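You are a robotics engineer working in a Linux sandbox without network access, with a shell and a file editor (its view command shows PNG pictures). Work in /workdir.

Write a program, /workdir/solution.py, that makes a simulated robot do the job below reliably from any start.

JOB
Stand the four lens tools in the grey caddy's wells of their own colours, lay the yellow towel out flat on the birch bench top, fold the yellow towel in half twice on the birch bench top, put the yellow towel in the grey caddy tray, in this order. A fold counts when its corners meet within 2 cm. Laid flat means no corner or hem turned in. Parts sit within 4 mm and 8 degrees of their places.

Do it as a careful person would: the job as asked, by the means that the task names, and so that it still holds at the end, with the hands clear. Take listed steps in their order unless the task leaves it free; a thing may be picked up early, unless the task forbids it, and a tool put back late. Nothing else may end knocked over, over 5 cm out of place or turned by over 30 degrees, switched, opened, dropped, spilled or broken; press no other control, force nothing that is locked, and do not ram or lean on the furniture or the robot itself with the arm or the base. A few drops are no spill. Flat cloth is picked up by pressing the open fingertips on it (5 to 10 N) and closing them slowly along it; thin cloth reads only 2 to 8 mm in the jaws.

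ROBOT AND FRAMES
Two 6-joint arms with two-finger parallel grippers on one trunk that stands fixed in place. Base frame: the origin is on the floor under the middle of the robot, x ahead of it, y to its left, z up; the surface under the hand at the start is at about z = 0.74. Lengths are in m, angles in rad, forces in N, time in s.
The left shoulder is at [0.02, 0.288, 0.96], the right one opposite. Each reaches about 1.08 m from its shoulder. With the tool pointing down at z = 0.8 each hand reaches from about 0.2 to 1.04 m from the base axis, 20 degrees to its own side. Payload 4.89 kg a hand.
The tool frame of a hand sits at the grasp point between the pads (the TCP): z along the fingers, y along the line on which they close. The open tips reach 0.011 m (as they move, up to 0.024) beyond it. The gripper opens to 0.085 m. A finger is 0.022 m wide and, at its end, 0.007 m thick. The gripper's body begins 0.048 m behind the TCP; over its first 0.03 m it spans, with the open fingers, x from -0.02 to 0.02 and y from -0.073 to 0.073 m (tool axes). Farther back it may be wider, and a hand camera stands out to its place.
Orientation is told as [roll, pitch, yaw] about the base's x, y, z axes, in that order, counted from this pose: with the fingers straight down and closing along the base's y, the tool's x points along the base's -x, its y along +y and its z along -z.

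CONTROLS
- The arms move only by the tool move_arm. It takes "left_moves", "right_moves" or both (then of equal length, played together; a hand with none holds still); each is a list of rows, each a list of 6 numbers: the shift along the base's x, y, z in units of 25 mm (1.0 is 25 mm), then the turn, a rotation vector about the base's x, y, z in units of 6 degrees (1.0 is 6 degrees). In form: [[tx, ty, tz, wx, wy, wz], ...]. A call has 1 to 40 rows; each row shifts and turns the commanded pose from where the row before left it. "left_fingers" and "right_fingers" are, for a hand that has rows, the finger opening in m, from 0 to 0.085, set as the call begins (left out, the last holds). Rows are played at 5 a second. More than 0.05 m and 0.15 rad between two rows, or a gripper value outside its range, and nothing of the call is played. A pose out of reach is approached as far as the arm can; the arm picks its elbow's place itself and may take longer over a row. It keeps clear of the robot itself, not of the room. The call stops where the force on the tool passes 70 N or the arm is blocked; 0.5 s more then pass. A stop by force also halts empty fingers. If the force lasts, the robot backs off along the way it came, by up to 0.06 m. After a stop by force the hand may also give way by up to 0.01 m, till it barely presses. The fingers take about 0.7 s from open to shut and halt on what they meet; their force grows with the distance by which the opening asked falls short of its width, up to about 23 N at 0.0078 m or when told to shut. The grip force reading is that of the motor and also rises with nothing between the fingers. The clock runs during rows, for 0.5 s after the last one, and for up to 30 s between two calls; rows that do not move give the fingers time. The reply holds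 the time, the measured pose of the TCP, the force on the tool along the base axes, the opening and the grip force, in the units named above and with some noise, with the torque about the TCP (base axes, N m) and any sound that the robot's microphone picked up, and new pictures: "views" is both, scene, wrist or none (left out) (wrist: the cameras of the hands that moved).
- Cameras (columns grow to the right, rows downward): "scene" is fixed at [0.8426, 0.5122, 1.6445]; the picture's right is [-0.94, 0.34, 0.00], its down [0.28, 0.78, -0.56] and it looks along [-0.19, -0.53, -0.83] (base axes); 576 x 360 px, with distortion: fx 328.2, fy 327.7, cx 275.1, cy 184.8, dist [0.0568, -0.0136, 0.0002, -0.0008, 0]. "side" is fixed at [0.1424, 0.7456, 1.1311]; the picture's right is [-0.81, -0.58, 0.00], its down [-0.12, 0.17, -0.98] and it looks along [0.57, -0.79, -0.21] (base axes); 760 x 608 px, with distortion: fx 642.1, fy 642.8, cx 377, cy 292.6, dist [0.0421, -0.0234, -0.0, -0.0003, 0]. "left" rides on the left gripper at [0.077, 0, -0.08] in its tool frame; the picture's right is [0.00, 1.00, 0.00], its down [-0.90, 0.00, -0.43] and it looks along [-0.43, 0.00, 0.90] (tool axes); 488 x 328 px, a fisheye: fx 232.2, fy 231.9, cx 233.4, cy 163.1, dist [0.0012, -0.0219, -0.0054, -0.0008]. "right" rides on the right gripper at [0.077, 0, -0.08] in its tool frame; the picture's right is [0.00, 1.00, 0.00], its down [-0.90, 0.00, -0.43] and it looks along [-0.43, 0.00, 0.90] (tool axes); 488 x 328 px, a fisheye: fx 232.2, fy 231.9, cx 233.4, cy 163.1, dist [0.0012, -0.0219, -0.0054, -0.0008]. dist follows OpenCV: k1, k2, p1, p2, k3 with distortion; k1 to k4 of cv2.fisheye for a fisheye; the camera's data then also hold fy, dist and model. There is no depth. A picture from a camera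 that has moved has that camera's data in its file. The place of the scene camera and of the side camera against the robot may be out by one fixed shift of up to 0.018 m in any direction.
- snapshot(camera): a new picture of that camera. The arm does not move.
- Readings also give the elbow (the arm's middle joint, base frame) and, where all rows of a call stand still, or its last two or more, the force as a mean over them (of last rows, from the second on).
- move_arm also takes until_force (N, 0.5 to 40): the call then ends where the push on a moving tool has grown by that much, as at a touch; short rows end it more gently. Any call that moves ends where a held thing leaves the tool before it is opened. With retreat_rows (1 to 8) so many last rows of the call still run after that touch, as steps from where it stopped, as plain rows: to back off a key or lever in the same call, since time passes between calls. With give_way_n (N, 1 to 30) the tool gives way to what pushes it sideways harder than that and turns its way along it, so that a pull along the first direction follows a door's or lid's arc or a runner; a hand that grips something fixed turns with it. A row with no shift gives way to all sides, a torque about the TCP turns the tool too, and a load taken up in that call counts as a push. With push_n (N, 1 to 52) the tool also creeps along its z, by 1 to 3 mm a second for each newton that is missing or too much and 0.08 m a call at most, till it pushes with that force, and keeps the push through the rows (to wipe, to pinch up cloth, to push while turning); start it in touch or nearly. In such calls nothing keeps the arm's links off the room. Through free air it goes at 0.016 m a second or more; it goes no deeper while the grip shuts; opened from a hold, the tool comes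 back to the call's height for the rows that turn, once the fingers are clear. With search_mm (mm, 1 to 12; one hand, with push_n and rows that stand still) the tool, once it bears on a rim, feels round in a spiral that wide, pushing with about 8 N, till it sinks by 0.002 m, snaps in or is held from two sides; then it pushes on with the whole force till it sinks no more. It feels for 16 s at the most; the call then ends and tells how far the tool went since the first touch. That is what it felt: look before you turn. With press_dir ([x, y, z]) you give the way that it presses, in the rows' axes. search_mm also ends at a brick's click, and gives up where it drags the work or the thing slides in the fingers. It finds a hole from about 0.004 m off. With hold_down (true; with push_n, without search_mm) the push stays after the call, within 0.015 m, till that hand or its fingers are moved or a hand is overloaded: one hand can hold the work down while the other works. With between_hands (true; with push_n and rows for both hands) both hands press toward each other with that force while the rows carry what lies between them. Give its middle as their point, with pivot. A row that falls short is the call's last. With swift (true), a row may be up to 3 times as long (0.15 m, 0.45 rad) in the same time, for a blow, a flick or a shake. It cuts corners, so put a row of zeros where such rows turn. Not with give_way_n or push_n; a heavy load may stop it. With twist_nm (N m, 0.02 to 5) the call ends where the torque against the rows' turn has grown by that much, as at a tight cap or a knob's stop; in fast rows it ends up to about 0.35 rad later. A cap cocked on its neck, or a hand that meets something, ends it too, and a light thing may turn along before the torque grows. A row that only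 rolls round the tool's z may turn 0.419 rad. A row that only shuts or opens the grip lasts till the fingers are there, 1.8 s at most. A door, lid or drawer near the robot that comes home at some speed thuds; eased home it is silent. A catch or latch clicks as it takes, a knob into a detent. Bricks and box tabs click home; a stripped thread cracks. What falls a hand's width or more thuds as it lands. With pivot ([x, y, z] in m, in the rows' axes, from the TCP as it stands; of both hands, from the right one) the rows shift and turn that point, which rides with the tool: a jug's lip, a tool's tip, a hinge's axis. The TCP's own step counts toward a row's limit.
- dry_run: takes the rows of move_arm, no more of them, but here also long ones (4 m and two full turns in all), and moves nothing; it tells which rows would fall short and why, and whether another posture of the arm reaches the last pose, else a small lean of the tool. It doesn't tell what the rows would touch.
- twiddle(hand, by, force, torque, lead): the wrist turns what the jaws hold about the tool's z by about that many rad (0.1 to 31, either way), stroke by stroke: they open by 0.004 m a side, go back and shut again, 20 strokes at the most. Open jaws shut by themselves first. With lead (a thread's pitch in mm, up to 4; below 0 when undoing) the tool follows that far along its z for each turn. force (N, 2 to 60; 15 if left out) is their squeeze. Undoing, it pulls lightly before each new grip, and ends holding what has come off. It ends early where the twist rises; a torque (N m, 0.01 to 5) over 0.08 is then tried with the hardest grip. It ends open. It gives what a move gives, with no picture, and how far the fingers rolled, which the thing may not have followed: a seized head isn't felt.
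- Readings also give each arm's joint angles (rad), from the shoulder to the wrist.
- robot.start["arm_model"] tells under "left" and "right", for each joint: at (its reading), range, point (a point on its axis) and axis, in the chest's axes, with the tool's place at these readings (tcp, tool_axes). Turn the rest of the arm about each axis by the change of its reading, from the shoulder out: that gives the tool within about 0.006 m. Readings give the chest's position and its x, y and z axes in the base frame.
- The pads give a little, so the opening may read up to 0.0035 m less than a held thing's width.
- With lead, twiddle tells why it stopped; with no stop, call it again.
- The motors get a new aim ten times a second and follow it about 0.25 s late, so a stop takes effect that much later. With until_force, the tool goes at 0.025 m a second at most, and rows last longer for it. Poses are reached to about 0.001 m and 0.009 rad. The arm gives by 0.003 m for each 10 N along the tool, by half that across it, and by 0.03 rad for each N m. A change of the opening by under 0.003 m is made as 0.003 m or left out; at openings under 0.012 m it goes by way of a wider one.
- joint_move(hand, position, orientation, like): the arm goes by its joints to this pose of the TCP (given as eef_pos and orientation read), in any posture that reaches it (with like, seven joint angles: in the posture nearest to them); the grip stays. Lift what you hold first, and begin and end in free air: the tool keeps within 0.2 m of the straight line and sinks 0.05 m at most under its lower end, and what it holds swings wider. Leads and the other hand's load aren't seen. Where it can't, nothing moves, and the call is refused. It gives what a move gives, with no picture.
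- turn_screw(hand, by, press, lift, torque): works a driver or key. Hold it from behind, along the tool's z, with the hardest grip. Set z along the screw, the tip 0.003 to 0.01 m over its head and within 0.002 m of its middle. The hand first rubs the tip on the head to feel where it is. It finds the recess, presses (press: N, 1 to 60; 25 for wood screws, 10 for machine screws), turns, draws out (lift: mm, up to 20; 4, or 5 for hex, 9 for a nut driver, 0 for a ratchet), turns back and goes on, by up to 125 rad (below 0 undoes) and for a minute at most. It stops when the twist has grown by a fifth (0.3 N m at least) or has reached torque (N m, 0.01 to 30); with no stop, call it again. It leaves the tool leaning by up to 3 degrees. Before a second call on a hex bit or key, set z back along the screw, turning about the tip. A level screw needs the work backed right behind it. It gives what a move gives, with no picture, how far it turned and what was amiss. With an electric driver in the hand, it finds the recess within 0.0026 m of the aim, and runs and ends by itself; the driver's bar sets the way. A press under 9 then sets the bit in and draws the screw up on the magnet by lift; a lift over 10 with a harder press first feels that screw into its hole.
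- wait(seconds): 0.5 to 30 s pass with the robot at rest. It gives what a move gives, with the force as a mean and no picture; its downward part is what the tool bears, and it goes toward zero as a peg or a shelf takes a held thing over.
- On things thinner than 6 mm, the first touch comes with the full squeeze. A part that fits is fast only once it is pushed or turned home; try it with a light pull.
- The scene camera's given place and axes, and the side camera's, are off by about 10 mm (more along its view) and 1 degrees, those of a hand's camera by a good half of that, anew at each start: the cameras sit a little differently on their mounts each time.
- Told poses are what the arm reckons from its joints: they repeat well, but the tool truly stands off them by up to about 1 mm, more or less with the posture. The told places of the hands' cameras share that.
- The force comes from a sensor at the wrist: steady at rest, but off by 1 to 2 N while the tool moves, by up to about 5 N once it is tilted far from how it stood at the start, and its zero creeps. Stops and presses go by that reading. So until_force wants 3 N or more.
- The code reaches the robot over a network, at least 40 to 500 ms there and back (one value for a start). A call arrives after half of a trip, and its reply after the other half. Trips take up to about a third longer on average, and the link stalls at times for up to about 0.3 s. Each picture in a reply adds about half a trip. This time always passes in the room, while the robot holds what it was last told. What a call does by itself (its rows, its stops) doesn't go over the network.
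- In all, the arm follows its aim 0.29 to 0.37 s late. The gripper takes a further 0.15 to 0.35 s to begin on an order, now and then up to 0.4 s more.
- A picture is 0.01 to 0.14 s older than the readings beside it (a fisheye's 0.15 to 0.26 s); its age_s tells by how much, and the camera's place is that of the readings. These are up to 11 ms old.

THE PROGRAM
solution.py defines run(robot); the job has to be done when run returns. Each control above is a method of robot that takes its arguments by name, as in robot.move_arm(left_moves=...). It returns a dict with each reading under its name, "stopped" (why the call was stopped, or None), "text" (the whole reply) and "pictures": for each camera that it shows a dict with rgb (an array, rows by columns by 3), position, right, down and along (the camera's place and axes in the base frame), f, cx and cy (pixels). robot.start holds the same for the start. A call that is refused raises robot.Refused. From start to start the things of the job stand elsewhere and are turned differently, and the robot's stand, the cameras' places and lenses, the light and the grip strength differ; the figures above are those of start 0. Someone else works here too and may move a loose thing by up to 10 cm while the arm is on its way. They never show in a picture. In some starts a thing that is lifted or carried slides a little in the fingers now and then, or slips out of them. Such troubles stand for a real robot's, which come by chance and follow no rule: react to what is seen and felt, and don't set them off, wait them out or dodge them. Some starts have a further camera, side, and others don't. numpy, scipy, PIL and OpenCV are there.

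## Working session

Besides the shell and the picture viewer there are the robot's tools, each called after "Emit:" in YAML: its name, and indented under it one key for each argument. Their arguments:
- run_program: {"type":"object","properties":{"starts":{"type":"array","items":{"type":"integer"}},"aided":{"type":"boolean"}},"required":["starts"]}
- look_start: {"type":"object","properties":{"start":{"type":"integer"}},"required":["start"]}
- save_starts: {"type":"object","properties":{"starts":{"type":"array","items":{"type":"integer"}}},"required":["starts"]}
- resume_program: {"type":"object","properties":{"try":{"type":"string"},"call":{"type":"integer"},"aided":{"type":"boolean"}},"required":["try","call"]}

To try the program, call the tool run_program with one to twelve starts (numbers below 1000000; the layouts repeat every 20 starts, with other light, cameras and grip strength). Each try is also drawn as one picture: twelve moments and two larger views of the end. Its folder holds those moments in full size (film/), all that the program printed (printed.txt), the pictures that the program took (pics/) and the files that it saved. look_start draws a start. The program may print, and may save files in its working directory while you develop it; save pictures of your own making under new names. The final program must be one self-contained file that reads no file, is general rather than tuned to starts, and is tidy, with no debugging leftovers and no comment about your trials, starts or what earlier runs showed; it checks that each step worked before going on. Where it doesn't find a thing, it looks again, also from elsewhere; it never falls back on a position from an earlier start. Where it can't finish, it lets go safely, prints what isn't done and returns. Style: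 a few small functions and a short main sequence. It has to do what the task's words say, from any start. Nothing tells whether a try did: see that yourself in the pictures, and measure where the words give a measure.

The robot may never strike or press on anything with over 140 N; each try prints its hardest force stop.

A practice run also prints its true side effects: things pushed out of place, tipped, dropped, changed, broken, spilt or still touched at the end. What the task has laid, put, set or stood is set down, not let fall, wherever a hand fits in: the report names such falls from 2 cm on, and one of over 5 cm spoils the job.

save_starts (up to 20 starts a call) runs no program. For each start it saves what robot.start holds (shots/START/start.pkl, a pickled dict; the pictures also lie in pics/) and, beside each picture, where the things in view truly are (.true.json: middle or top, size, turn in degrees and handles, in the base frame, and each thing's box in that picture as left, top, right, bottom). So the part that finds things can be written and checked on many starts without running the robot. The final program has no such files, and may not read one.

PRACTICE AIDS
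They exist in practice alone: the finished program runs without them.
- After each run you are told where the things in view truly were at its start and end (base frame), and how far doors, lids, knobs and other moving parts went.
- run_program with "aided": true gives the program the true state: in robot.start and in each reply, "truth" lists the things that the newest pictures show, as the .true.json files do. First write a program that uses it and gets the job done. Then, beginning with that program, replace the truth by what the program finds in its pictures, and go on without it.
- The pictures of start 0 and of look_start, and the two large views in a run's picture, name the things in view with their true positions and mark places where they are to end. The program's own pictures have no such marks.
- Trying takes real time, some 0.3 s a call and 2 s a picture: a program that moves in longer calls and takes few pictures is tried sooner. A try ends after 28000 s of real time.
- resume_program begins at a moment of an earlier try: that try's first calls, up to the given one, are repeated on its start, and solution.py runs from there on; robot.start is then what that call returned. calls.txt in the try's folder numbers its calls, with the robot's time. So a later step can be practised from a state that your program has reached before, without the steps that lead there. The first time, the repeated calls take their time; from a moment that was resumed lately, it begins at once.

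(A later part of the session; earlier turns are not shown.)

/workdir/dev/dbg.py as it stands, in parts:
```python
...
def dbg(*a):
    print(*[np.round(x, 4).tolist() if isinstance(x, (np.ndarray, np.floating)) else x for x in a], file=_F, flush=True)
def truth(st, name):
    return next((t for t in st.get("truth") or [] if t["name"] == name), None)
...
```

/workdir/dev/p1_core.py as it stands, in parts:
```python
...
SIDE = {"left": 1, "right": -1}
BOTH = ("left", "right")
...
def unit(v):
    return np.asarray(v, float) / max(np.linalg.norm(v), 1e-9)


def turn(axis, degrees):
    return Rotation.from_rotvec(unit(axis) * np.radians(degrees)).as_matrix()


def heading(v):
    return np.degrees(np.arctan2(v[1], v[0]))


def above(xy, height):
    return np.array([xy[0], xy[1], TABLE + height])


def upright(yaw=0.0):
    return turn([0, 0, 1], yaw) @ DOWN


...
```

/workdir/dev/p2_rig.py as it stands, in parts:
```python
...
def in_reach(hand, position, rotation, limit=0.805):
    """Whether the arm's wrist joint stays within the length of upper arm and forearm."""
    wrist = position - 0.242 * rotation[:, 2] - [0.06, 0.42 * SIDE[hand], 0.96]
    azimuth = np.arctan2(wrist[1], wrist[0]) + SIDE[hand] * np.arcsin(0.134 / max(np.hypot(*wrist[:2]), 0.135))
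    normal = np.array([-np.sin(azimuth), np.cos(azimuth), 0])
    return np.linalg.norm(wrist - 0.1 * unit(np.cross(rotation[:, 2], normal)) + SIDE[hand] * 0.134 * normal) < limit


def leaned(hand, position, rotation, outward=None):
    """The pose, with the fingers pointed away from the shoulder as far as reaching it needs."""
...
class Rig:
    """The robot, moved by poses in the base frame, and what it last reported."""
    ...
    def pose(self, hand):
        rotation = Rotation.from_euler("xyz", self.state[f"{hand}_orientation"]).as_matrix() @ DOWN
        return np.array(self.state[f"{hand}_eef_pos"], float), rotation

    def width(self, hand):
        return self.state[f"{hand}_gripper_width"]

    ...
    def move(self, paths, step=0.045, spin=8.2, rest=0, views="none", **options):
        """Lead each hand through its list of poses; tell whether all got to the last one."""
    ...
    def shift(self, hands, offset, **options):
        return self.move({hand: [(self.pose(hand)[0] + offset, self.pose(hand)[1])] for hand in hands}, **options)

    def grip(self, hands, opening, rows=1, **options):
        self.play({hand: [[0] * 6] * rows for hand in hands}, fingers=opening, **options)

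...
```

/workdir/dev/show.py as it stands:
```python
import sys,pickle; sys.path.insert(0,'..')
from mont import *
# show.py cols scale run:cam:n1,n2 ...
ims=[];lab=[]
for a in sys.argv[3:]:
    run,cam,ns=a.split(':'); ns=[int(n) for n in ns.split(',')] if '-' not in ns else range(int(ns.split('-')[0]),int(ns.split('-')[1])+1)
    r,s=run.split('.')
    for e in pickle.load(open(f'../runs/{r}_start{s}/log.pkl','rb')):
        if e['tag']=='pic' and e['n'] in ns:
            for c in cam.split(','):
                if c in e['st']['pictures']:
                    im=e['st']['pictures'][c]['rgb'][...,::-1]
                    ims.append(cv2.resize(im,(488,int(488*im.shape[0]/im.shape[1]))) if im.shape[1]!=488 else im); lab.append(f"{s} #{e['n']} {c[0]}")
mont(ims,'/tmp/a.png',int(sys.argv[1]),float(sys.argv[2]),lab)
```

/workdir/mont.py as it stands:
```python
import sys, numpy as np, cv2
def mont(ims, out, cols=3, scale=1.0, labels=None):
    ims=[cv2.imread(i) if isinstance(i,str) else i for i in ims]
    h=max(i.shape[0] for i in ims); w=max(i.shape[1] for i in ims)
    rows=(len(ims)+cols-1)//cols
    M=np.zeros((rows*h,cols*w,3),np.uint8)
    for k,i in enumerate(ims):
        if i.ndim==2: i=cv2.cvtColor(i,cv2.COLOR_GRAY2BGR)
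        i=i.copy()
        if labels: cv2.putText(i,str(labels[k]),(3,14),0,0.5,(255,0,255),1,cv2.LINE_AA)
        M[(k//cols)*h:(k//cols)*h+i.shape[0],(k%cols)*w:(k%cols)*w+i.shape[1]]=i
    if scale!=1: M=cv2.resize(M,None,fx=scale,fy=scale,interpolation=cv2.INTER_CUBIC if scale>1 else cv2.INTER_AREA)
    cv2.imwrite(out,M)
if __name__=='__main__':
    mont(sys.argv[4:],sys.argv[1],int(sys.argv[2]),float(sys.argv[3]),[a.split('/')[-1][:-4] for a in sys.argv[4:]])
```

View /tmp/a.png

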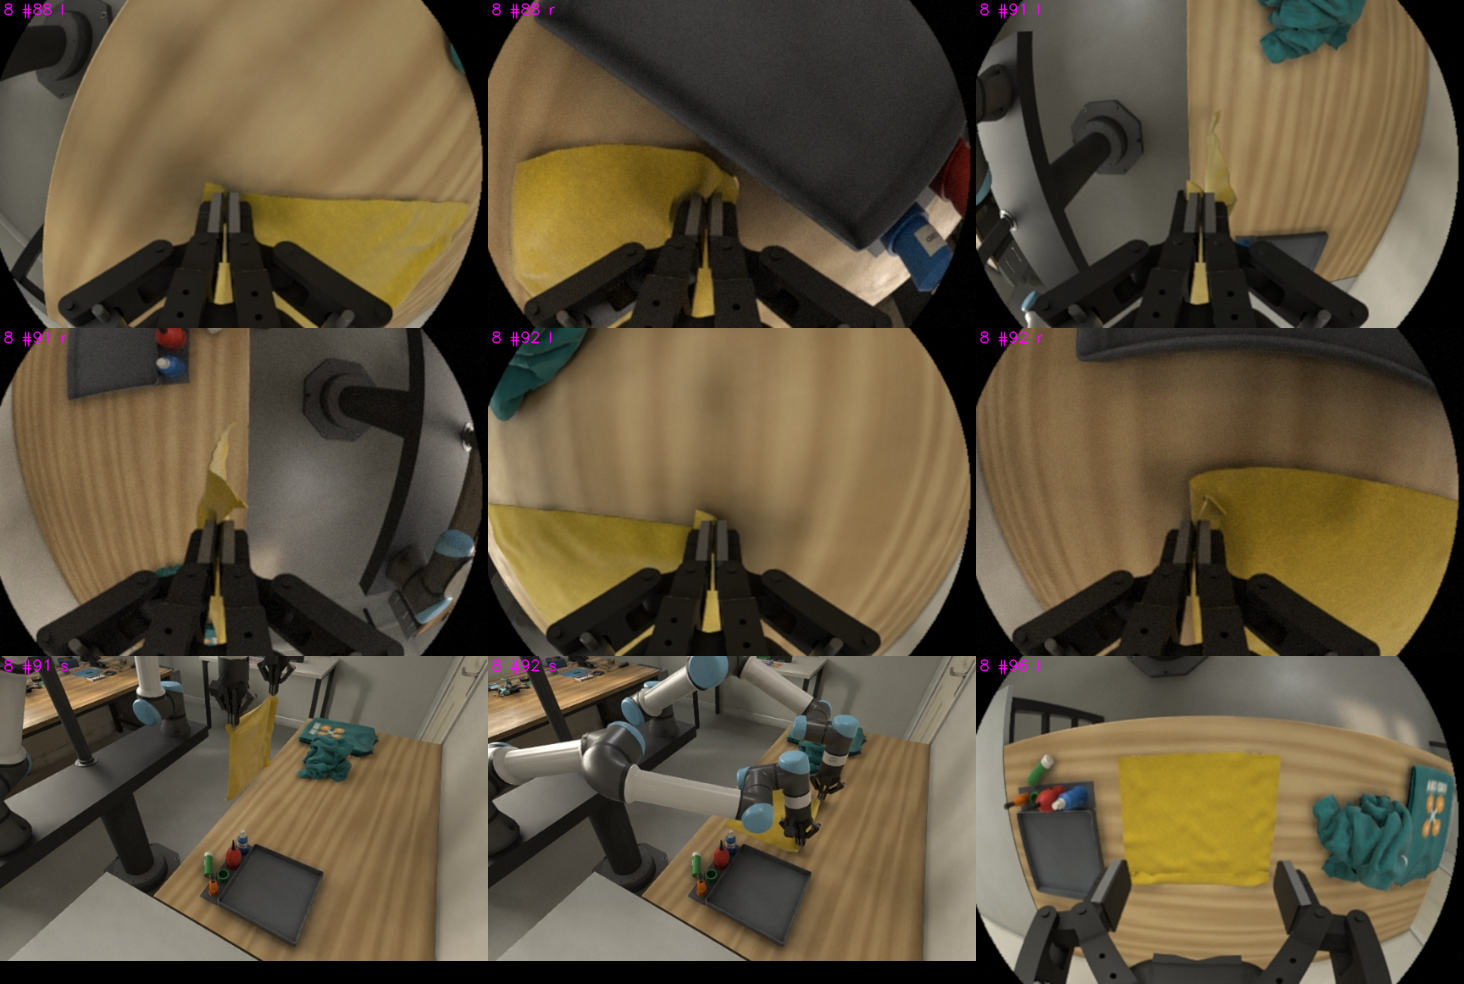

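```bash
cd /workdir/dev; cat > xb.py <<'E'

def aim(hand, target, distance=0.52):
    for pitch in range(12, -50, -3):
        rotation = turn([0, 1, 0], pitch) @ upright()
        position = above(target, 0) - rotation @ (np.array([0.077, 0, -0.08]) + distance * np.array([-0.216, 0, 0.976]))
        if in_reach(hand, position, rotation):
            break
    return position, rotation

def corners(rig):
    return np.array(rig.robot.truth["yellow towel"]["own_corners"])

def shot(rig, spot, tag):
    rig.move({"right": [(above(spot + [-0.15, -0.33], 0.25), upright())], "left": [aim("left", spot, 0.45)]}, rest=2, views="both", fingers=0.085)
    dbg("SHOT", tag)

def xpinch(rig, plans, opening=0.032, force=7):
    hands = list(plans)
    rig.move({h: [leaned(h, above(xy, 0.11), R), (above(xy, 0.05), R)] for h, (xy, R) in plans.items()}, fingers=opening)
    rig.move({h: [(above(xy, 0.03), R)] for h, (xy, R) in plans.items()}, step=0.015, views="wrist")
    rig.grip(hands, None, rows=3, push_n=force)
    rig.grip(hands, 0.0, rows=3, push_n=force, views="wrist")
    rig.shift(hands, [0, 0, 0.02], step=0.015, views="wrist")
    return all(rig.width(hand) > 0.0005 for hand in hands)

def near_far(c):
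    order = np.argsort(c[:, 0]); n, f = c[order[:2], :2], c[order[2:], :2]
    n, f = n[np.argsort(-n[:, 1])], f[np.argsort(-f[:, 1])]
    return dict(zip(BOTH, n)), dict(zip(BOTH, f))
E
cat > x1.py <<'E'
def run(robot):
    rig = Rig(robot)
    spot = np.array([0.74, 0.1975])
    n, f = near_far(corners(rig))
    R = {h: upright(-90 * SIDE[h]) for h in BOTH}
    inset = lambda h: np.array([0.021, -0.011 * SIDE[h]])
    xpinch(rig, {h: (n[h] + inset(h), R[h]) for h in BOTH})
    half = 0.14
    P = lambda st: {h: [leaned(h, above([x, spot[1] + SIDE[h] * half], z), R[h], [1, 0]) for x, z in st] for h in BOTH}
    rig.move(P([(0.75, 0.2), (0.87, 0.36)]), views="both")
    rig.move(P([(0.865, 0.30), (0.63, 0.06), (0.60, 0.045)]), step=0.03, views="both")
    rig.move(P([(0.60, 0.028)]), step=0.01, views="both")
    rig.grip(BOTH, 0.04, views="both")
    rig.shift(BOTH, [0, 0, 0.08], views="both")
    shot(rig, spot, "laid")
    n, f = near_far(corners(rig))
    xpinch(rig, {h: (n[h] + inset(h), R[h]) for h in BOTH})
    a = {h: n[h] + inset(h) for h in BOTH}
    b = {h: f[h] + [-0.012, -0.011 * SIDE[h]] for h in BOTH}
    P = lambda st: {h: [leaned(h, above(a[h] + s * (b[h] - a[h]), z), R[h], [1, 0]) for s, z in st] for h in BOTH}
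    rig.move(P([(0.25, 0.11), (0.5, 0.15)]), step=0.025, views="both")
    rig.move(P([(0.75, 0.11), (1.0, 0.05)]), step=0.025, views="both")
    rig.move(P([(1.0, 0.036)]), step=0.01, views="both")
    rig.grip(BOTH, 0.06, views="both")
    rig.shift(BOTH, [0, 0, 0.08], views="both")
    shot(rig, spot, "fold1")
E
cat p1_core.py p2_rig.py xb.py x1.py dbg.py > ../solution.py
```

```text
(no output)
```

Emit:
resume_program:
  try: "005_start8"
  call: 96
  aided: true

```text
start 8: the program ran to its end; ended at 308 s after 22 calls; force stops 0; side effects: none; picture: runs/006_start8/film.png
truly, at the start (base frame, m): blue spray bottle middle [0.616, -0.183, 0.787], turned 16.0 degrees; red blower middle [0.58, 0.147, 0.796], turned 15.0 degrees; green swab tube middle [0.636, -0.287, 0.78], turned -158.0 degrees; orange brush middle [0.598, -0.082, 0.781], turned -56.0 degrees; yellow towel middle [0.769, 0.212, 0.759], its own corners [[0.795, 0.225, 0.745], [0.88, 0.221, 0.757], [0.708, 0.121, 0.741], [0.648, 0.191, 0.741]], 26% lying open; birch bench top top [0.902, 0.35, 0.74], turned -90.0 degrees; grey caddy tray top [0.845, -0.15, 0.744], turned -90.0 degrees; grey caddy middle [0.817, -0.15, 0.753], turned -90.0 degrees; teal t-shirt middle [0.792, 0.563, 0.784], its own corners (two of the hem, then the upper outer ends) [[0.698, 0.555, 0.743], [0.802, 0.581, 0.742], [0.711, 0.434, 0.752], [0.723, 0.622, 0.741]], the middle of its top edge [0.902, 0.531, 0.745], 12% lying open
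truly, at the end (base frame, m): blue spray bottle middle [0.704, -0.067, 0.791], turned 16.0 degrees; red blower middle [0.705, -0.127, 0.8], turned -30.0 degrees; green swab tube middle [0.642, -0.171, 0.753], turned -147.0 degrees; orange brush middle [0.704, -0.237, 0.785], turned -63.0 degrees; yellow towel middle [0.849, 0.177, 0.75], its own corners [[0.85, 0.308, 0.754], [0.825, 0.313, 0.744], [0.839, 0.039, 0.746], [0.869, 0.039, 0.755]], 32% lying open; birch bench top top [0.902, 0.35, 0.74], turned -90.0 degrees; grey caddy tray top [0.845, -0.15, 0.744], turned -90.0 degrees; grey caddy middle [0.817, -0.15, 0.753], turned -90.0 degrees
```

```bash
cd /workdir; ls runs | tail -2; cut -c1-220 runs/006*/dbg.txt
```

```text
005_start9
006_start8
#1 t=252.2 r=5 15 L [0.6501, 0.3288, 0.7905] [0, 0, -90] F[-0.1, 0.0, 0.1] w0.0316/0 R [0.6532, 0.0387, 0.7901] [0, 0, 90] F[-0.1, -0.2, 0.2] w0.0324/0 {'left_fingers': 0.032, 'right_fingers': 0.032}
#2 t=253.4 r=11 2 L [0.6499, 0.329, 0.7705] [0, 1, -90] F[-0.3, -0.1, 0.1] w0.0316/0 R [0.6534, 0.0376, 0.7702] [0, 0, 90] F[0.4, -0.1, -0.2] w0.0324/0 {'views': 'wrist'}
      towel [[0.868, 0.329, 0.757], [0.629, 0.34, 0.741], [0.632, 0.027, 0.744], [0.873, 0.044, 0.756]] 0.763 0.87
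#3 t=255.0 r=16 3 L [0.6502, 0.3288, 0.765] [0, 0, -90] F[-1.1, 0.2, 5.7] w0.0321/0 R [0.6533, 0.0377, 0.7647] [0, 0, 90] F[-0.9, -1.5, 7.5] w0.0324/0 {'push_n': 7}
#4 t=261.2 r=42 3 L [0.6501, 0.3286, 0.7655] [0, 0, -90] F[-1.7, 0.2, 7.1] w0.0000/28 R [0.6537, 0.0378, 0.7655] [0, 0, 90] F[0.2, -0.2, 6.8] w0.0016/1 {'push_n': 7, 'views': 'wrist', 'left_fingers': 0.0, 'right_fingers'
      towel [[0.865, 0.327, 0.757], [0.634, 0.339, 0.741], [0.648, 0.028, 0.74], [0.864, 0.044, 0.756]] 0.765 0.85
#5 t=262.6 r=50 2 L [0.6504, 0.3286, 0.7829] [0, 0, -90] F[0.0, 0.3, -0.2] w0.0000/28 R [0.6529, 0.0372, 0.7816] [0, 0, 90] F[0.1, 0.2, -0.7] w0.0016/0 {'views': 'wrist'}
      towel [[0.865, 0.327, 0.758], [0.627, 0.338, 0.741], [0.627, 0.029, 0.742], [0.864, 0.043, 0.756]] 0.765 0.87
#6 t=266.2 r=67 10 L [0.8694, 0.338, 1.0997] [0, 0, -90] F[-0.4, 0.1, -0.2] w0.0000/28 R [0.8696, 0.0576, 1.1005] [-30, 0, 90] F[-0.5, 1.2, -0.9] w0.0000/28 {'views': 'both'}
      towel [[0.835, 0.297, 0.761], [0.654, 0.134, 0.741], [0.773, -0.029, 0.741], [0.851, 0.039, 0.756]] 0.799 0.5
#7 t=270.8 r=77 17 L [0.6001, 0.3371, 0.7853] [0, 0, -90] F[0.1, 0.3, 0.1] w0.0000/28 R [0.6006, 0.0575, 0.7849] [0, 0, 90] F[0.1, -0.1, -0.1] w0.0000/28 {'views': 'both'}
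#8 t=272.3 r=82 2 L [0.5997, 0.3382, 0.7679] [0, 0, -90] F[-0.4, 0.0, 0.3] w0.0000/29 R [0.5996, 0.0579, 0.7684] [0, 0, 90] F[-0.1, -0.5, 0.5] w0.0000/28 {'views': 'both'}
#9 t=274.2 r=88 1 L [0.5998, 0.3381, 0.768] [0, 0, -90] F[-0.3, -0.1, 0.4] w0.0400/0 R [0.5997, 0.0577, 0.7684] [0, 0, 90] F[-0.1, -0.5, 0.5] w0.0400/0 {'views': 'both', 'left_fingers': 0.04, 'right_fingers': 0.04}
#10 t=275.6 r=92 2 L [0.6, 0.3376, 0.8474] [0, 0, -90] F[-0.5, -0.1, 0.0] w0.0400/0 R [0.5999, 0.0581, 0.8478] [0, 0, 90] F[-0.3, -0.3, -0.6] w0.0400/0 {'views': 'both'}
#11 t=279.5 r=100 14 L [0.7768, 0.1973, 1.0983] [0, 9, 0] F[-0.9, 0.3, 0.3] w0.0853/0 R [0.5902, -0.1332, 0.9898] [0, 0, 0] F[0.1, -0.2, -0.4] w0.0848/0 {'views': 'both', 'right_fingers': 0.085, 'left_fingers': 0.085}
SHOT laid
#12 t=283.4 r=104 14 L [0.6739, 0.1228, 0.7895] [0, 0, -90] F[0.0, 0.0, 0.1] w0.0321/0 R [0.7944, -0.0177, 0.7896] [0, 0, 90] F[0.2, -0.6, 0.2] w0.0316/0 {'left_fingers': 0.032, 'right_fingers': 0.032}
#13 t=284.6 r=109 2 L [0.6754, 0.1232, 0.7703] [0, 0, -90] F[-0.4, 0.1, 0.3] w0.0321/0 R [0.7936, -0.0185, 0.7697] [0, 0, 90] F[0.3, 0.3, 0.3] w0.0316/0 {'views': 'wrist'}
      towel [[0.835, 0.297, 0.761], [0.654, 0.134, 0.741], [0.772, -0.028, 0.741], [0.851, 0.039, 0.756]] 0.799 0.5
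#14 t=286.2 r=114 3 L [0.675, 0.1229, 0.7649] [0, 0, -90] F[-1.2, 0.5, 5.1] w0.0321/0 R [0.7937, -0.0182, 0.7648] [0, 0, 90] F[-1.5, -0.7, 7.1] w0.0316/0 {'push_n': 7}
#15 t=292.4 r=143 3 L [0.6759, 0.1228, 0.7655] [0, 0, -90] F[1.1, 0.1, 6.9] w0.0024/10 R [0.7951, -0.0181, 0.7656] [0, 0, 90] F[-0.2, -1.2, 6.9] w0.0019/34 {'push_n': 7, 'views': 'wrist', 'left_fingers': 0.0, 'right_fing
      towel [[0.828, 0.295, 0.76], [0.67, 0.135, 0.74], [0.788, -0.028, 0.74], [0.851, 0.038, 0.755]] 0.795 0.5
#16 t=293.8 r=151 2 L [0.6754, 0.1231, 0.7818] [0, 0, -90] F[-0.4, -0.2, -0.3] w0.0024/10 R [0.7939, -0.0188, 0.7804] [0, 0, 90] F[-0.3, -0.7, -0.7] w0.0019/35 {'views': 'wrist'}
      towel [[0.828, 0.295, 0.76], [0.67, 0.135, 0.749], [0.785, -0.024, 0.745], [0.851, 0.039, 0.756]] 0.796 0.51
#17 t=296.1 r=164 7 L [0.7486, 0.2047, 0.8887] [0, 0, -90] F[-0.4, 0.0, -0.5] w0.0024/10 R [0.8165, 0.0168, 0.8902] [0, 0, 90] F[0.2, -0.1, -0.3] w0.0019/35 {'views': 'both'}
      towel [[0.838, 0.305, 0.758], [0.745, 0.217, 0.855], [0.817, 0.012, 0.853], [0.85, 0.039, 0.757]] 0.882 0.43
#18 t=298.6 r=179 7 L [0.8228, 0.2858, 0.7906] [0, 0, -90] F[-0.1, -0.7, 0.4] w0.0024/11 R [0.8383, 0.0497, 0.7907] [0, 0, 90] F[0.1, 0.0, -0.2] w0.0019/35 {'views': 'both'}
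      towel [[0.842, 0.308, 0.758], [0.818, 0.298, 0.757], [0.836, 0.045, 0.753], [0.851, 0.039, 0.757]] 0.79 0.32
#19 t=300.1 r=187 2 L [0.8227, 0.2857, 0.7763] [0, 0, -90] F[-0.4, -0.3, 0.4] w0.0024/10 R [0.8391, 0.05, 0.7761] [0, 0, 90] F[0.3, -0.3, 0.6] w0.0019/34 {'views': 'both'}
      towel [[0.843, 0.308, 0.757], [0.819, 0.298, 0.744], [0.831, 0.044, 0.745], [0.852, 0.041, 0.755]] 0.787 0.32
#20 t=302.1 r=199 1 L [0.8228, 0.2859, 0.776] [0, 0, -90] F[-0.3, 0.2, 0.0] w0.0605/0 R [0.8391, 0.05, 0.7759] [0, 0, 90] F[0.4, 0.1, -0.1] w0.0608/0 {'views': 'both', 'left_fingers': 0.06, 'right_fingers': 0.06}
      towel [[0.85, 0.308, 0.754], [0.825, 0.313, 0.744], [0.841, 0.04, 0.748], [0.871, 0.042, 0.755]] 0.783 0.32
#21 t=303.6 r=206 2 L [0.8228, 0.286, 0.8556] [0, 0, -90] F[-0.1, -0.1, -0.4] w0.0605/0 R [0.8388, 0.0502, 0.8552] [0, 0, 90] F[-0.2, 0.0, -0.7] w0.0608/0 {'views': 'both'}
      towel [[0.85, 0.308, 0.754], [0.825, 0.313, 0.744], [0.839, 0.039, 0.746], [0.869, 0.039, 0.755]] 0.783 0.32
#22 t=307.5 r=212 14 L [0.776, 0.1977, 1.0981] [0, 9, 0] F[-0.8, -0.2, 0.1] w0.0853/0 R [0.5902, -0.1322, 0.9904] [0, 0, 0] F[0.3, -0.1, -0.3] w0.0853/0 {'views': 'both', 'right_fingers': 0.085, 'left_fingers': 0.085}
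SHOT fold1
```

```bash
cd /workdir/dev; cat > zoom.py <<'E'
import sys,pickle; sys.path.insert(0,'..')
from mont import *
# zoom.py cols scale run:cam:n1,n2 ... (crop round the fingertips)
ims=[];lab=[]
for a in sys.argv[3:]:
    run,cam,ns=a.split(':'); ns=[int(n) for n in ns.split(',')] if '-' not in ns else range(int(ns.split('-')[0]),int(ns.split('-')[1])+1)
    r,s=run.split('.')
    for e in pickle.load(open(f'../runs/{r}_start{s}/log.pkl','rb')):
        if e['tag']=='pic' and e['n'] in ns:
            for c in cam.split(','):
                if c in e['st']['pictures']:
                    im=e['st']['pictures'][c]['rgb'][...,::-1][140:260,160:310]
                    im=(255*(im/255.)**0.7).astype(np.uint8)
                    ims.append(cv2.resize(im,None,fx=float(sys.argv[2]),fy=float(sys.argv[2]),interpolation=cv2.INTER_CUBIC)); lab.append(f"{s} #{e['n']} {c[0]}")
mont(ims,'/tmp/a.png',int(sys.argv[1]),1,lab)
E
python3 zoom.py 3 2.6 006.8:left:2,4,5 006.8:right:2,4,5 006.8:left:13,15,16 006.8:right:13,15,16 006.8:left:19,20,21; grep -n "push_n" ../runs/006_start8/calls.txt | head -3; python3 - <<'E'
import pickle
L=pickle.load(open('../runs/006_start8/log.pkl','rb'))
print([e for e in L if e['n']==4][0]['st']['text'])
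print([e for e in L if e['n']==6][0]['st']['text'])
E
```

```text
t: 261.2
left_eef_pos: [0.6501, 0.3286, 0.7655]
left_orientation: [0.007, 0.003, -1.569]
left_ft_force: [-1.7, 0.2, 7.1]
left_mean force: [-1.67, 0.3, 6.8]
left_moment: [0.01, 0.05, -0.01]
left_gripper_width: 0.0
left_gripper_force: 27.6
left_joint angles: [-0.072, 0.59, 0.0, 1.878, 2.475, 1.574, -1.641]
left_elbow: [0.296, 0.4301, 1.313]
right_eef_pos: [0.6537, 0.0378, 0.7655]
right_orientation: [-0.006, -0.004, 1.569]
right_ft_force: [0.2, -0.2, 6.8]
right_mean force: [0.2, 0.2, 7.13]
right_moment: [0.01, 0.06, -0.01]
right_gripper_width: 0.0016
right_gripper_force: 0.8
right_joint angles: [0.476, 0.855, 0.0, 1.349, 2.211, 1.569, -1.093]
right_elbow: [0.3419, -0.267, 1.2391]
left joints allow a turn about the tool's z of: [1.396, -4.712]
right joints allow a turn about the tool's z of: [4.014, -1.92]
chest position: [-0.0003, -0.0001, 0.96]
chest axes: [[1.0, 0.0, 0.0003], [0.0, 1.0, 0.0001], [-0.0003, -0.0001, 1.0]]
t: 266.2
left_eef_pos: [0.8694, 0.338, 1.0997]
left_orientation: [-0.002, 0.0, -1.569]
left_ft_force: [-0.4, 0.1, -0.2]
left_moment: [0.0, -0.05, -0.02]
left_gripper_width: 0.0
left_gripper_force: 28.2
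left_joint angles: [-0.065, 0.876, 0.0, 0.412, 1.286, 1.571, -1.634]
left_elbow: [0.386, 0.4338, 1.2321]
right_eef_pos: [0.8696, 0.0576, 1.1005]
right_orientation: [-0.523, -0.002, 1.569]
right_ft_force: [-0.5, 1.2, -0.9]
right_moment: [-0.19, -0.11, -0.1]
right_gripper_width: 0.0
right_gripper_force: 28.0
right_joint angles: [0.445, 0.976, 0.0, 0.426, 1.883, 1.787, -1.178]
right_elbow: [0.3751, -0.262, 1.198]
left joints allow a turn about the tool's z of: [1.396, -4.538]
right joints allow a turn about the tool's z of: [4.189, -1.745]
chest position: [-0.0, 0.0, 0.96]
chest axes: [[1.0, 0.0, 0.0], [0.0, 1.0, 0.0], [0.0, 0.0, 1.0]]
```

View /tmp/a.png

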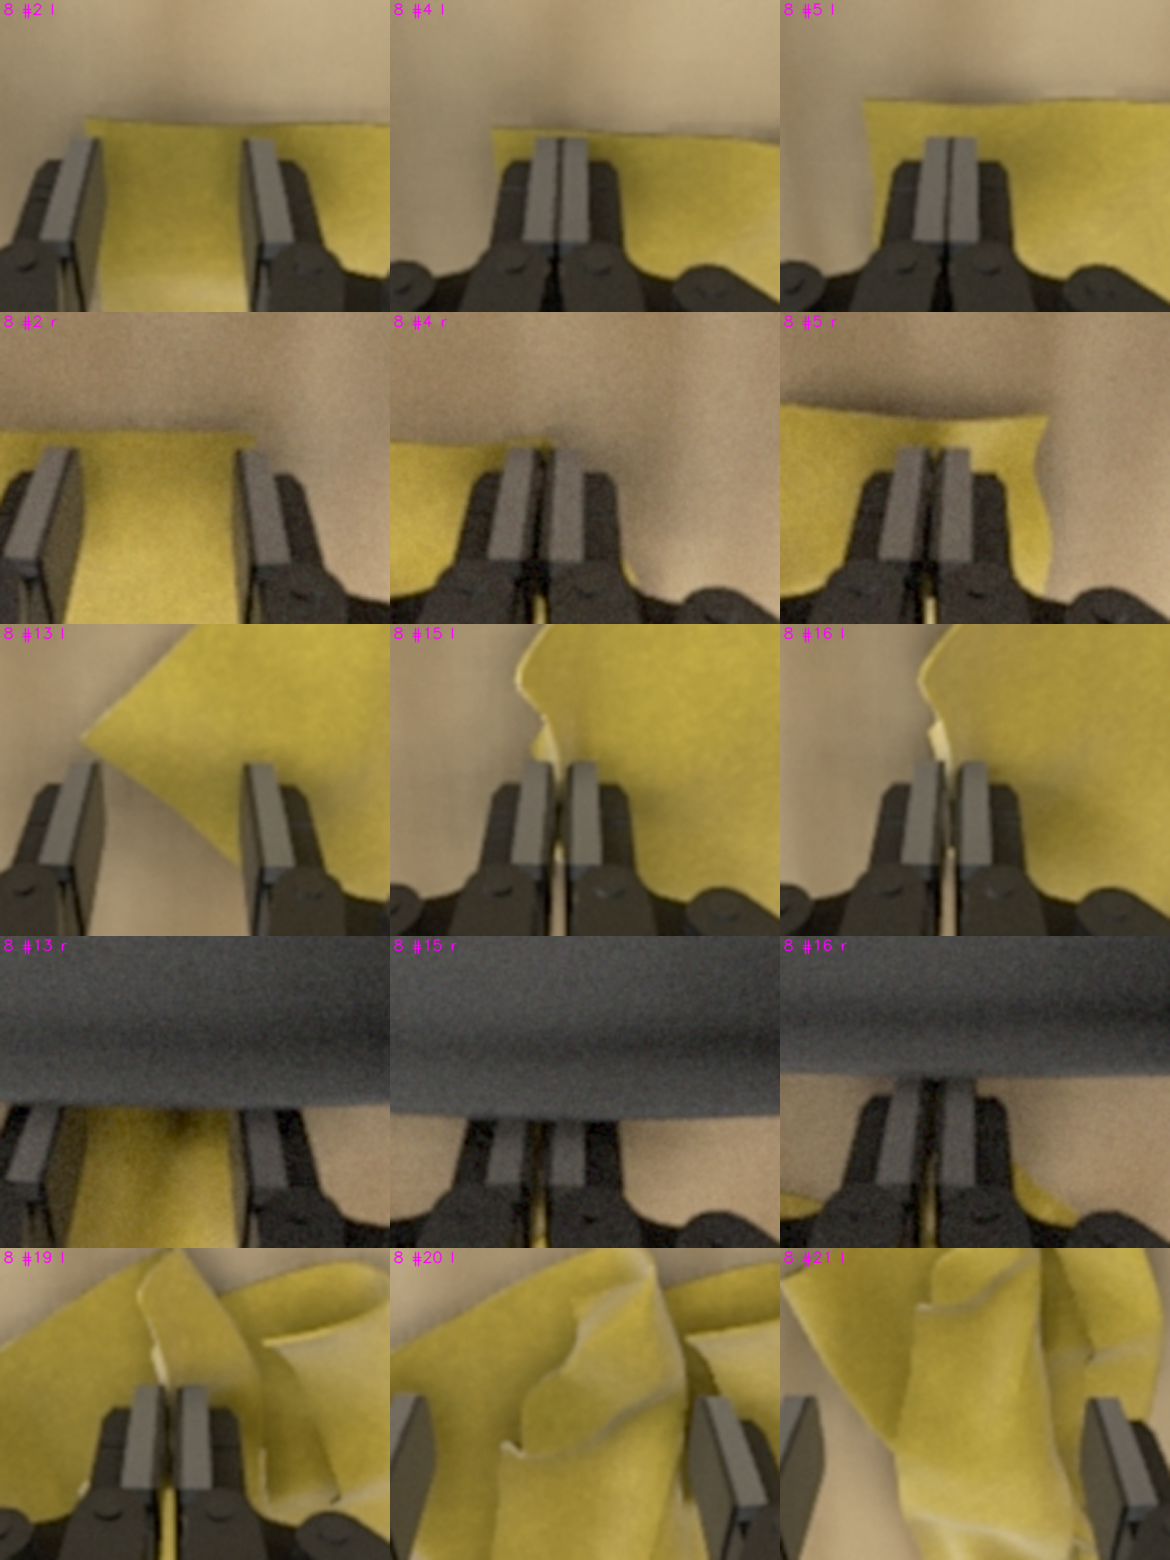

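```bash
cd /workdir/dev; cat > x2.py <<'E'
def run(robot):
    rig = Rig(robot)
    spot = np.array([0.74, 0.1975])
    for opening in (0.045, 0.03, 0.06):
        for kind in "CEDBA":
            n, f = near_far(corners(rig))
            across = unit(n["left"] - n["right"]); ahead = np.array([across[1], -across[0]])
            plans = {}
            for h in BOTH:
                inward = -SIDE[h] * across; diag = unit(ahead + inward)
                close, xy = {"A": (ahead, n[h] + ahead * (opening / 2 + 0.007) + inward * 0.013),
                             "B": (ahead, n[h] + ahead * (opening / 2 - 0.005) + inward * 0.013),
                             "C": (diag, n[h] + diag * (opening / 2 - 0.003)),
                             "D": (diag, n[h] + diag * (opening / 2 + 0.012)),
                             "E": (unit(ahead - inward), n[h] + diag * 0.018)}[kind]
                yaw = (heading(close) - 90 + 90 + SIDE[h] * 45) % 180 - 90 - SIDE[h] * 45
                plans[h] = (xy, upright(yaw))
            rig.move({h: [(above(xy, 0.05), R), (above(xy, 0.03), R)] for h, (xy, R) in plans.items()}, fingers=opening, step=0.03)
            rig.grip(BOTH, None, rows=3, push_n=7)
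            rig.grip(BOTH, 0.0, rows=3, push_n=7)
            rig.shift(BOTH, [0, 0, 0.03], step=0.015, views="wrist")
            m, _ = near_far(corners(rig)); c = corners(rig)
            dbg("TRIAL", kind, opening, *["%s w%.4f/%.0f corner %s" % (h, rig.width(h), rig.state[h + "_gripper_force"],
                 np.round(1000 * (c[np.linalg.norm(c[:, :2] - m[h], axis=1).argmin()] - rig.pose(h)[0])).tolist()) for h in BOTH])
            rig.shift(BOTH, [0, 0, -0.025], step=0.015)
            rig.grip(BOTH, opening + 0.01)
            rig.shift(BOTH, [0, 0, 0.04], views="wrist")
E
cat p1_core.py p2_rig.py xb.py x2.py dbg.py > ../solution.py
```

```text
(no output)
```

Emit:
resume_program:
  try: "005_start8"
  call: 96
  aided: true

```text
start 8: the program ran to its end; ended at 495 s after 105 calls; force stops 0; side effects: none; picture: runs/007_start8/film.png
truly, at the start (base frame, m): blue spray bottle middle [0.616, -0.183, 0.787], turned 16.0 degrees; red blower middle [0.58, 0.147, 0.796], turned 15.0 degrees; green swab tube middle [0.636, -0.287, 0.78], turned -158.0 degrees; orange brush middle [0.598, -0.082, 0.781], turned -56.0 degrees; yellow towel middle [0.769, 0.212, 0.759], its own corners [[0.795, 0.225, 0.745], [0.88, 0.221, 0.757], [0.708, 0.121, 0.741], [0.648, 0.191, 0.741]], 26% lying open; birch bench top top [0.902, 0.35, 0.74], turned -90.0 degrees; grey caddy tray top [0.845, -0.15, 0.744], turned -90.0 degrees; grey caddy middle [0.817, -0.15, 0.753], turned -90.0 degrees; teal t-shirt middle [0.792, 0.563, 0.784], its own corners (two of the hem, then the upper outer ends) [[0.698, 0.555, 0.743], [0.802, 0.581, 0.742], [0.711, 0.434, 0.752], [0.723, 0.622, 0.741]], the middle of its top edge [0.902, 0.531, 0.745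], 12% lying open
truly, at the end (base frame, m): blue spray bottle middle [0.704, -0.067, 0.791], turned 16.0 degrees; red blower middle [0.705, -0.127, 0.8], turned -30.0 degrees; green swab tube middle [0.642, -0.171, 0.753], turned -147.0 degrees; orange brush middle [0.704, -0.237, 0.785], turned -63.0 degrees; yellow towel middle [0.656, 0.258, 0.748], its own corners [[0.682, 0.425, 0.771], [0.591, 0.345, 0.741], [0.615, 0.077, 0.748], [0.742, 0.151, 0.757]], 51% lying open; birch bench top top [0.902, 0.35, 0.74], turned -90.0 degrees; grey caddy tray top [0.845, -0.15, 0.744], turned -90.0 degrees; teal t-shirt middle [0.792, 0.563, 0.784], its own corners (two of the hem, then the upper outer ends) [[0.698, 0.555, 0.743], [0.802, 0.581, 0.742], [0.71, 0.435, 0.754], [0.723, 0.622, 0.741]], the middle of its top edge [0.902, 0.531, 0.745], 12% lying open; grey caddy middle [0.817, -0.15, 0.753], turned -90.0 degrees
```

```bash
cd /workdir; grep -E "TRIAL" runs/007*/dbg.txt; cd dev; python3 zoom.py 6 1.5 007.8:left,right:$(seq -s, 4 7 105)
```

```text
TRIAL C 0.045 left w0.0019/35 corner [-1.0, 0.0, -25.0] right w0.0019/4 corner [5.0, -5.0, -13.0]
TRIAL E 0.045 left w0.0019/35 corner [-10.0, 13.0, -37.0] right w0.0024/35 corner [-14.0, -14.0, -10.0]
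TRIAL D 0.045 left w0.0032/6 corner [-7.0, -10.0, -43.0] right w0.0019/35 corner [-10.0, -11.0, -43.0]
TRIAL B 0.045 left w0.0019/23 corner [3.0, 13.0, -42.0] right w0.0024/34 corner [-0.0, -4.0, -8.0]
TRIAL A 0.045 left w0.0032/10 corner [-3.0, 25.0, -45.0] right w0.0027/16 corner [-14.0, -15.0, -34.0]
TRIAL C 0.03 left w0.0024/15 corner [-13.0, 15.0, -48.0] right w0.0016/35 corner [-2.0, 3.0, -13.0]
TRIAL E 0.03 left w0.0032/5 corner [-19.0, 13.0, -51.0] right w0.0024/34 corner [-10.0, -8.0, -9.0]
TRIAL D 0.03 left w0.0027/11 corner [-9.0, 29.0, -52.0] right w0.0000/0 corner [-27.0, -9.0, -39.0]
TRIAL B 0.03 left w0.0027/7 corner [-11.0, 11.0, -51.0] right w0.0024/14 corner [-2.0, -13.0, -22.0]
TRIAL A 0.03 left w0.0027/7 corner [-13.0, 20.0, -47.0] right w0.0000/28 corner [-19.0, -4.0, -51.0]
TRIAL C 0.06 left w0.0035/35 corner [-25.0, 4.0, -48.0] right w0.0024/35 corner [2.0, -3.0, -24.0]
TRIAL E 0.06 left w0.0032/6 corner [-23.0, 16.0, -26.0] right w0.0024/35 corner [-17.0, -16.0, -15.0]
TRIAL D 0.06 left w0.0035/6 corner [-4.0, 8.0, -44.0] right w0.0027/9 corner [-11.0, -5.0, -39.0]
TRIAL B 0.06 left w0.0043/35 corner [-14.0, 27.0, -22.0] right w0.0043/11 corner [-1.0, -16.0, -17.0]
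TRIAL A 0.06 left w0.0049/35 corner [-17.0, 4.0, -52.0] right w0.0024/35 corner [-8.0, -10.0, -31.0]
```

View /tmp/a.png

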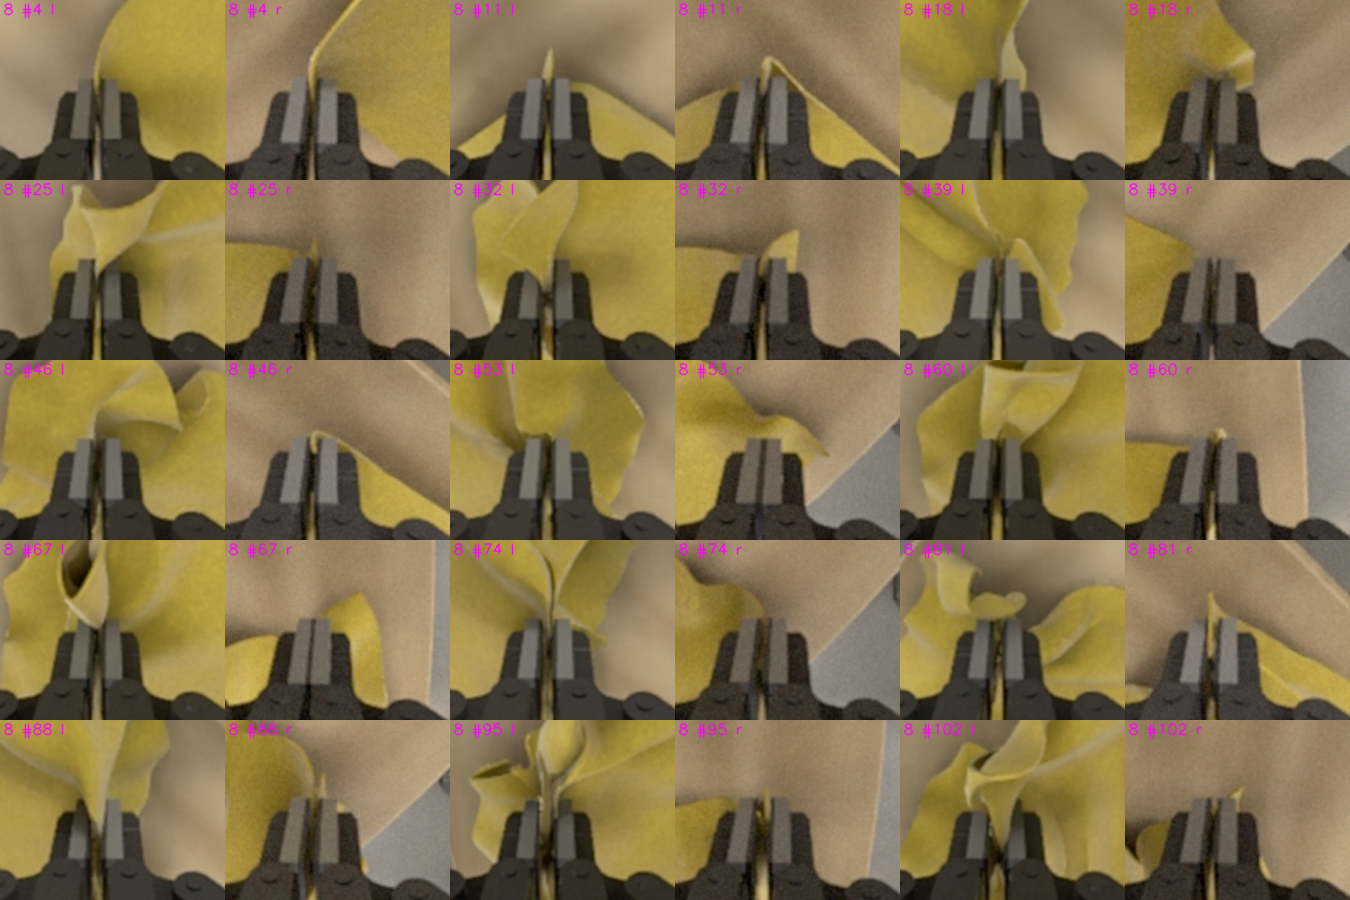

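```bash
cd /workdir/dev; python3 show.py 5 0.6 007.8:right:$(seq -s, 7 7 105) 007.8:left:7,14,21,28,35; sed -n 1,24p ../runs/007_start8/dbg.txt | cut -c1-190
```

```text
#1 t=253.4 r=8 21 L [0.6433, 0.325, 0.7707] [0, 0, -134] F[-0.3, -0.3, 0.1] w0.0451/0 R [0.6463, 0.0408, 0.7698] [0, 0, -45] F[0.7, -0.6, 0.2] w0.0456/0 {'left_fingers': 0.045, 'right_finger
#2 t=254.8 r=12 3 L [0.6437, 0.3251, 0.7631] [0, 0, -134] F[-0.7, 0.4, 1.9] w0.0451/1 R [0.6463, 0.0408, 0.7627] [0, 0, -45] F[-0.4, -0.5, 4.8] w0.0456/1 {'push_n': 7}
#3 t=257.2 r=22 3 L [0.6447, 0.324, 0.7655] [0, 0, -135] F[0.4, -5.1, 8.7] w0.0019/35 R [0.6467, 0.042, 0.7655] [1, 0, -45] F[1.9, 3.8, 7.1] w0.0019/6 {'push_n': 7, 'left_fingers': 0.0, 'rig
#4 t=258.6 r=30 3 L [0.6434, 0.3248, 0.7918] [0, 0, -134] F[-0.1, -2.0, -0.5] w0.0019/35 R [0.6461, 0.0408, 0.7916] [0, 0, -45] F[0.4, 1.2, -0.6] w0.0019/4 {'views': 'wrist'}
      towel [[0.854, 0.329, 0.755], [0.642, 0.325, 0.767], [0.651, 0.036, 0.779], [0.859, 0.047, 0.756]] 0.781 0.83
TRIAL C 0.045 left w0.0019/35 corner [-1.0, 0.0, -25.0] right w0.0019/4 corner [5.0, -5.0, -13.0]
#5 t=260.0 r=36 2 L [0.6439, 0.325, 0.7674] [0, 0, -134] F[-0.4, -1.2, 1.4] w0.0019/34 R [0.6461, 0.0403, 0.7666] [0, 0, -45] F[-0.1, 0.8, 0.6] w0.0019/5 {}
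#6 t=262.0 r=43 1 L [0.6436, 0.3251, 0.7668] [0, 0, -135] F[-0.3, -0.1, 0.1] w0.0551/0 R [0.6462, 0.0402, 0.7665] [0, 0, -45] F[-0.2, -0.3, -0.4] w0.0556/0 {'left_fingers': 0.055, 'right_fin
#7 t=263.0 r=48 1 L [0.6438, 0.3252, 0.8065] [0, 0, -135] F[-0.5, 0.1, -0.3] w0.0551/0 R [0.6458, 0.0402, 0.8058] [0, 0, -45] F[-0.2, -0.2, -0.4] w0.0556/0 {'views': 'wrist'}
      towel [[0.854, 0.33, 0.755], [0.627, 0.332, 0.741], [0.63, 0.039, 0.762], [0.857, 0.046, 0.756]] 0.763 0.86
#8 t=266.6 r=53 13 L [0.6404, 0.3194, 0.7701] [0, 0, -44] F[-0.2, -0.5, 0.1] w0.0451/0 R [0.6421, 0.0524, 0.7708] [0, 0, 46] F[-0.2, 0.2, 0.1] w0.0456/0 {'left_fingers': 0.045, 'right_finger
#9 t=268.1 r=57 3 L [0.6403, 0.3191, 0.7634] [0, 0, -44] F[-0.3, 0.0, 2.3] w0.0451/0 R [0.6423, 0.0524, 0.7632] [0, 0, 46] F[0.1, 0.0, 2.0] w0.0456/1 {'push_n': 7}
#10 t=274.3 r=84 3 L [0.6401, 0.3176, 0.7659] [0, 0, -44] F[-0.6, -6.3, 7.1] w0.0059/4 R [0.6423, 0.0544, 0.7658] [0, -1, 46] F[-0.1, 5.4, 5.6] w0.0057/5 {'push_n': 7, 'left_fingers': 0.0, '
#11 t=276.3 r=100 3 L [0.6399, 0.3187, 0.7931] [0, 0, -44] F[-0.5, -1.2, -0.1] w0.0019/35 R [0.6421, 0.0525, 0.7923] [0, 0, 46] F[-0.2, 0.7, -0.5] w0.0024/35 {'views': 'wrist'}
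      towel [[0.848, 0.332, 0.76], [0.63, 0.332, 0.756], [0.628, 0.038, 0.782], [0.849, 0.049, 0.756]] 0.783 0.78
TRIAL E 0.045 left w0.0019/35 corner [-10.0, 13.0, -37.0] right w0.0024/35 corner [-14.0, -14.0, -10.0]
#12 t=277.7 r=106 2 L [0.6414, 0.3188, 0.7741] [0, 0, -44] F[0.4, -2.6, 13.9] w0.0019/35 R [0.6422, 0.0525, 0.7691] [0, 0, 46] F[-0.7, 1.2, 3.4] w0.0024/35 {}
#13 t=280.8 r=118 1 L [0.6412, 0.3188, 0.7762] [0, -1, -44] F[-0.3, 0.0, -0.3] w0.0556/0 R [0.6419, 0.0527, 0.7694] [0, 0, 46] F[-0.2, 0.1, 0.1] w0.0548/0 {'left_fingers': 0.055, 'right_fing
#14 t=281.8 r=123 1 L [0.6397, 0.3192, 0.8083] [0, 0, -44] F[-0.1, 0.2, -0.3] w0.0556/0 R [0.6424, 0.0524, 0.8075] [0, 0, 46] F[0.0, -0.5, -0.3] w0.0548/0 {'views': 'wrist'}
      towel [[0.848, 0.332, 0.76], [0.632, 0.332, 0.741], [0.621, 0.041, 0.763], [0.85, 0.048, 0.756]] 0.764 0.85
#15 t=285.3 r=128 12 L [0.6556, 0.3073, 0.7691] [0, 0, 43] F[-0.2, -0.1, 0.3] w0.0456/0 R [0.6465, 0.0642, 0.7688] [0, 0, 133] F[0.5, -0.6, 0.2] w0.0451/0 {'left_fingers': 0.045, 'right_fing
#16 t=286.7 r=133 3 L [0.6555, 0.3074, 0.7638] [0, 0, 43] F[-0.5, -0.1, 4.4] w0.0456/1 R [0.6467, 0.0641, 0.7631] [0, 0, 133] F[-0.3, -0.8, 5.5] w0.0451/2 {'push_n': 7}
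#17 t=292.9 r=163 3 L [0.6559, 0.3066, 0.7655] [0, 0, 43] F[-0.1, -2.2, 6.3] w0.0032/7 R [0.6475, 0.0661, 0.7655] [0, 0, 133] F[1.1, 1.9, 6.6] w0.0019/35 {'push_n': 7, 'left_fingers': 0.0, '
#18 t=294.4 r=173 3 L [0.6553, 0.3064, 0.7918] [0, 0, 43] F[0.0, -4.0, -0.4] w0.0032/6 R [0.6466, 0.0656, 0.791] [0, 0, 133] F[0.3, 3.1, -0.4] w0.0019/35 {'views': 'wrist'}
```

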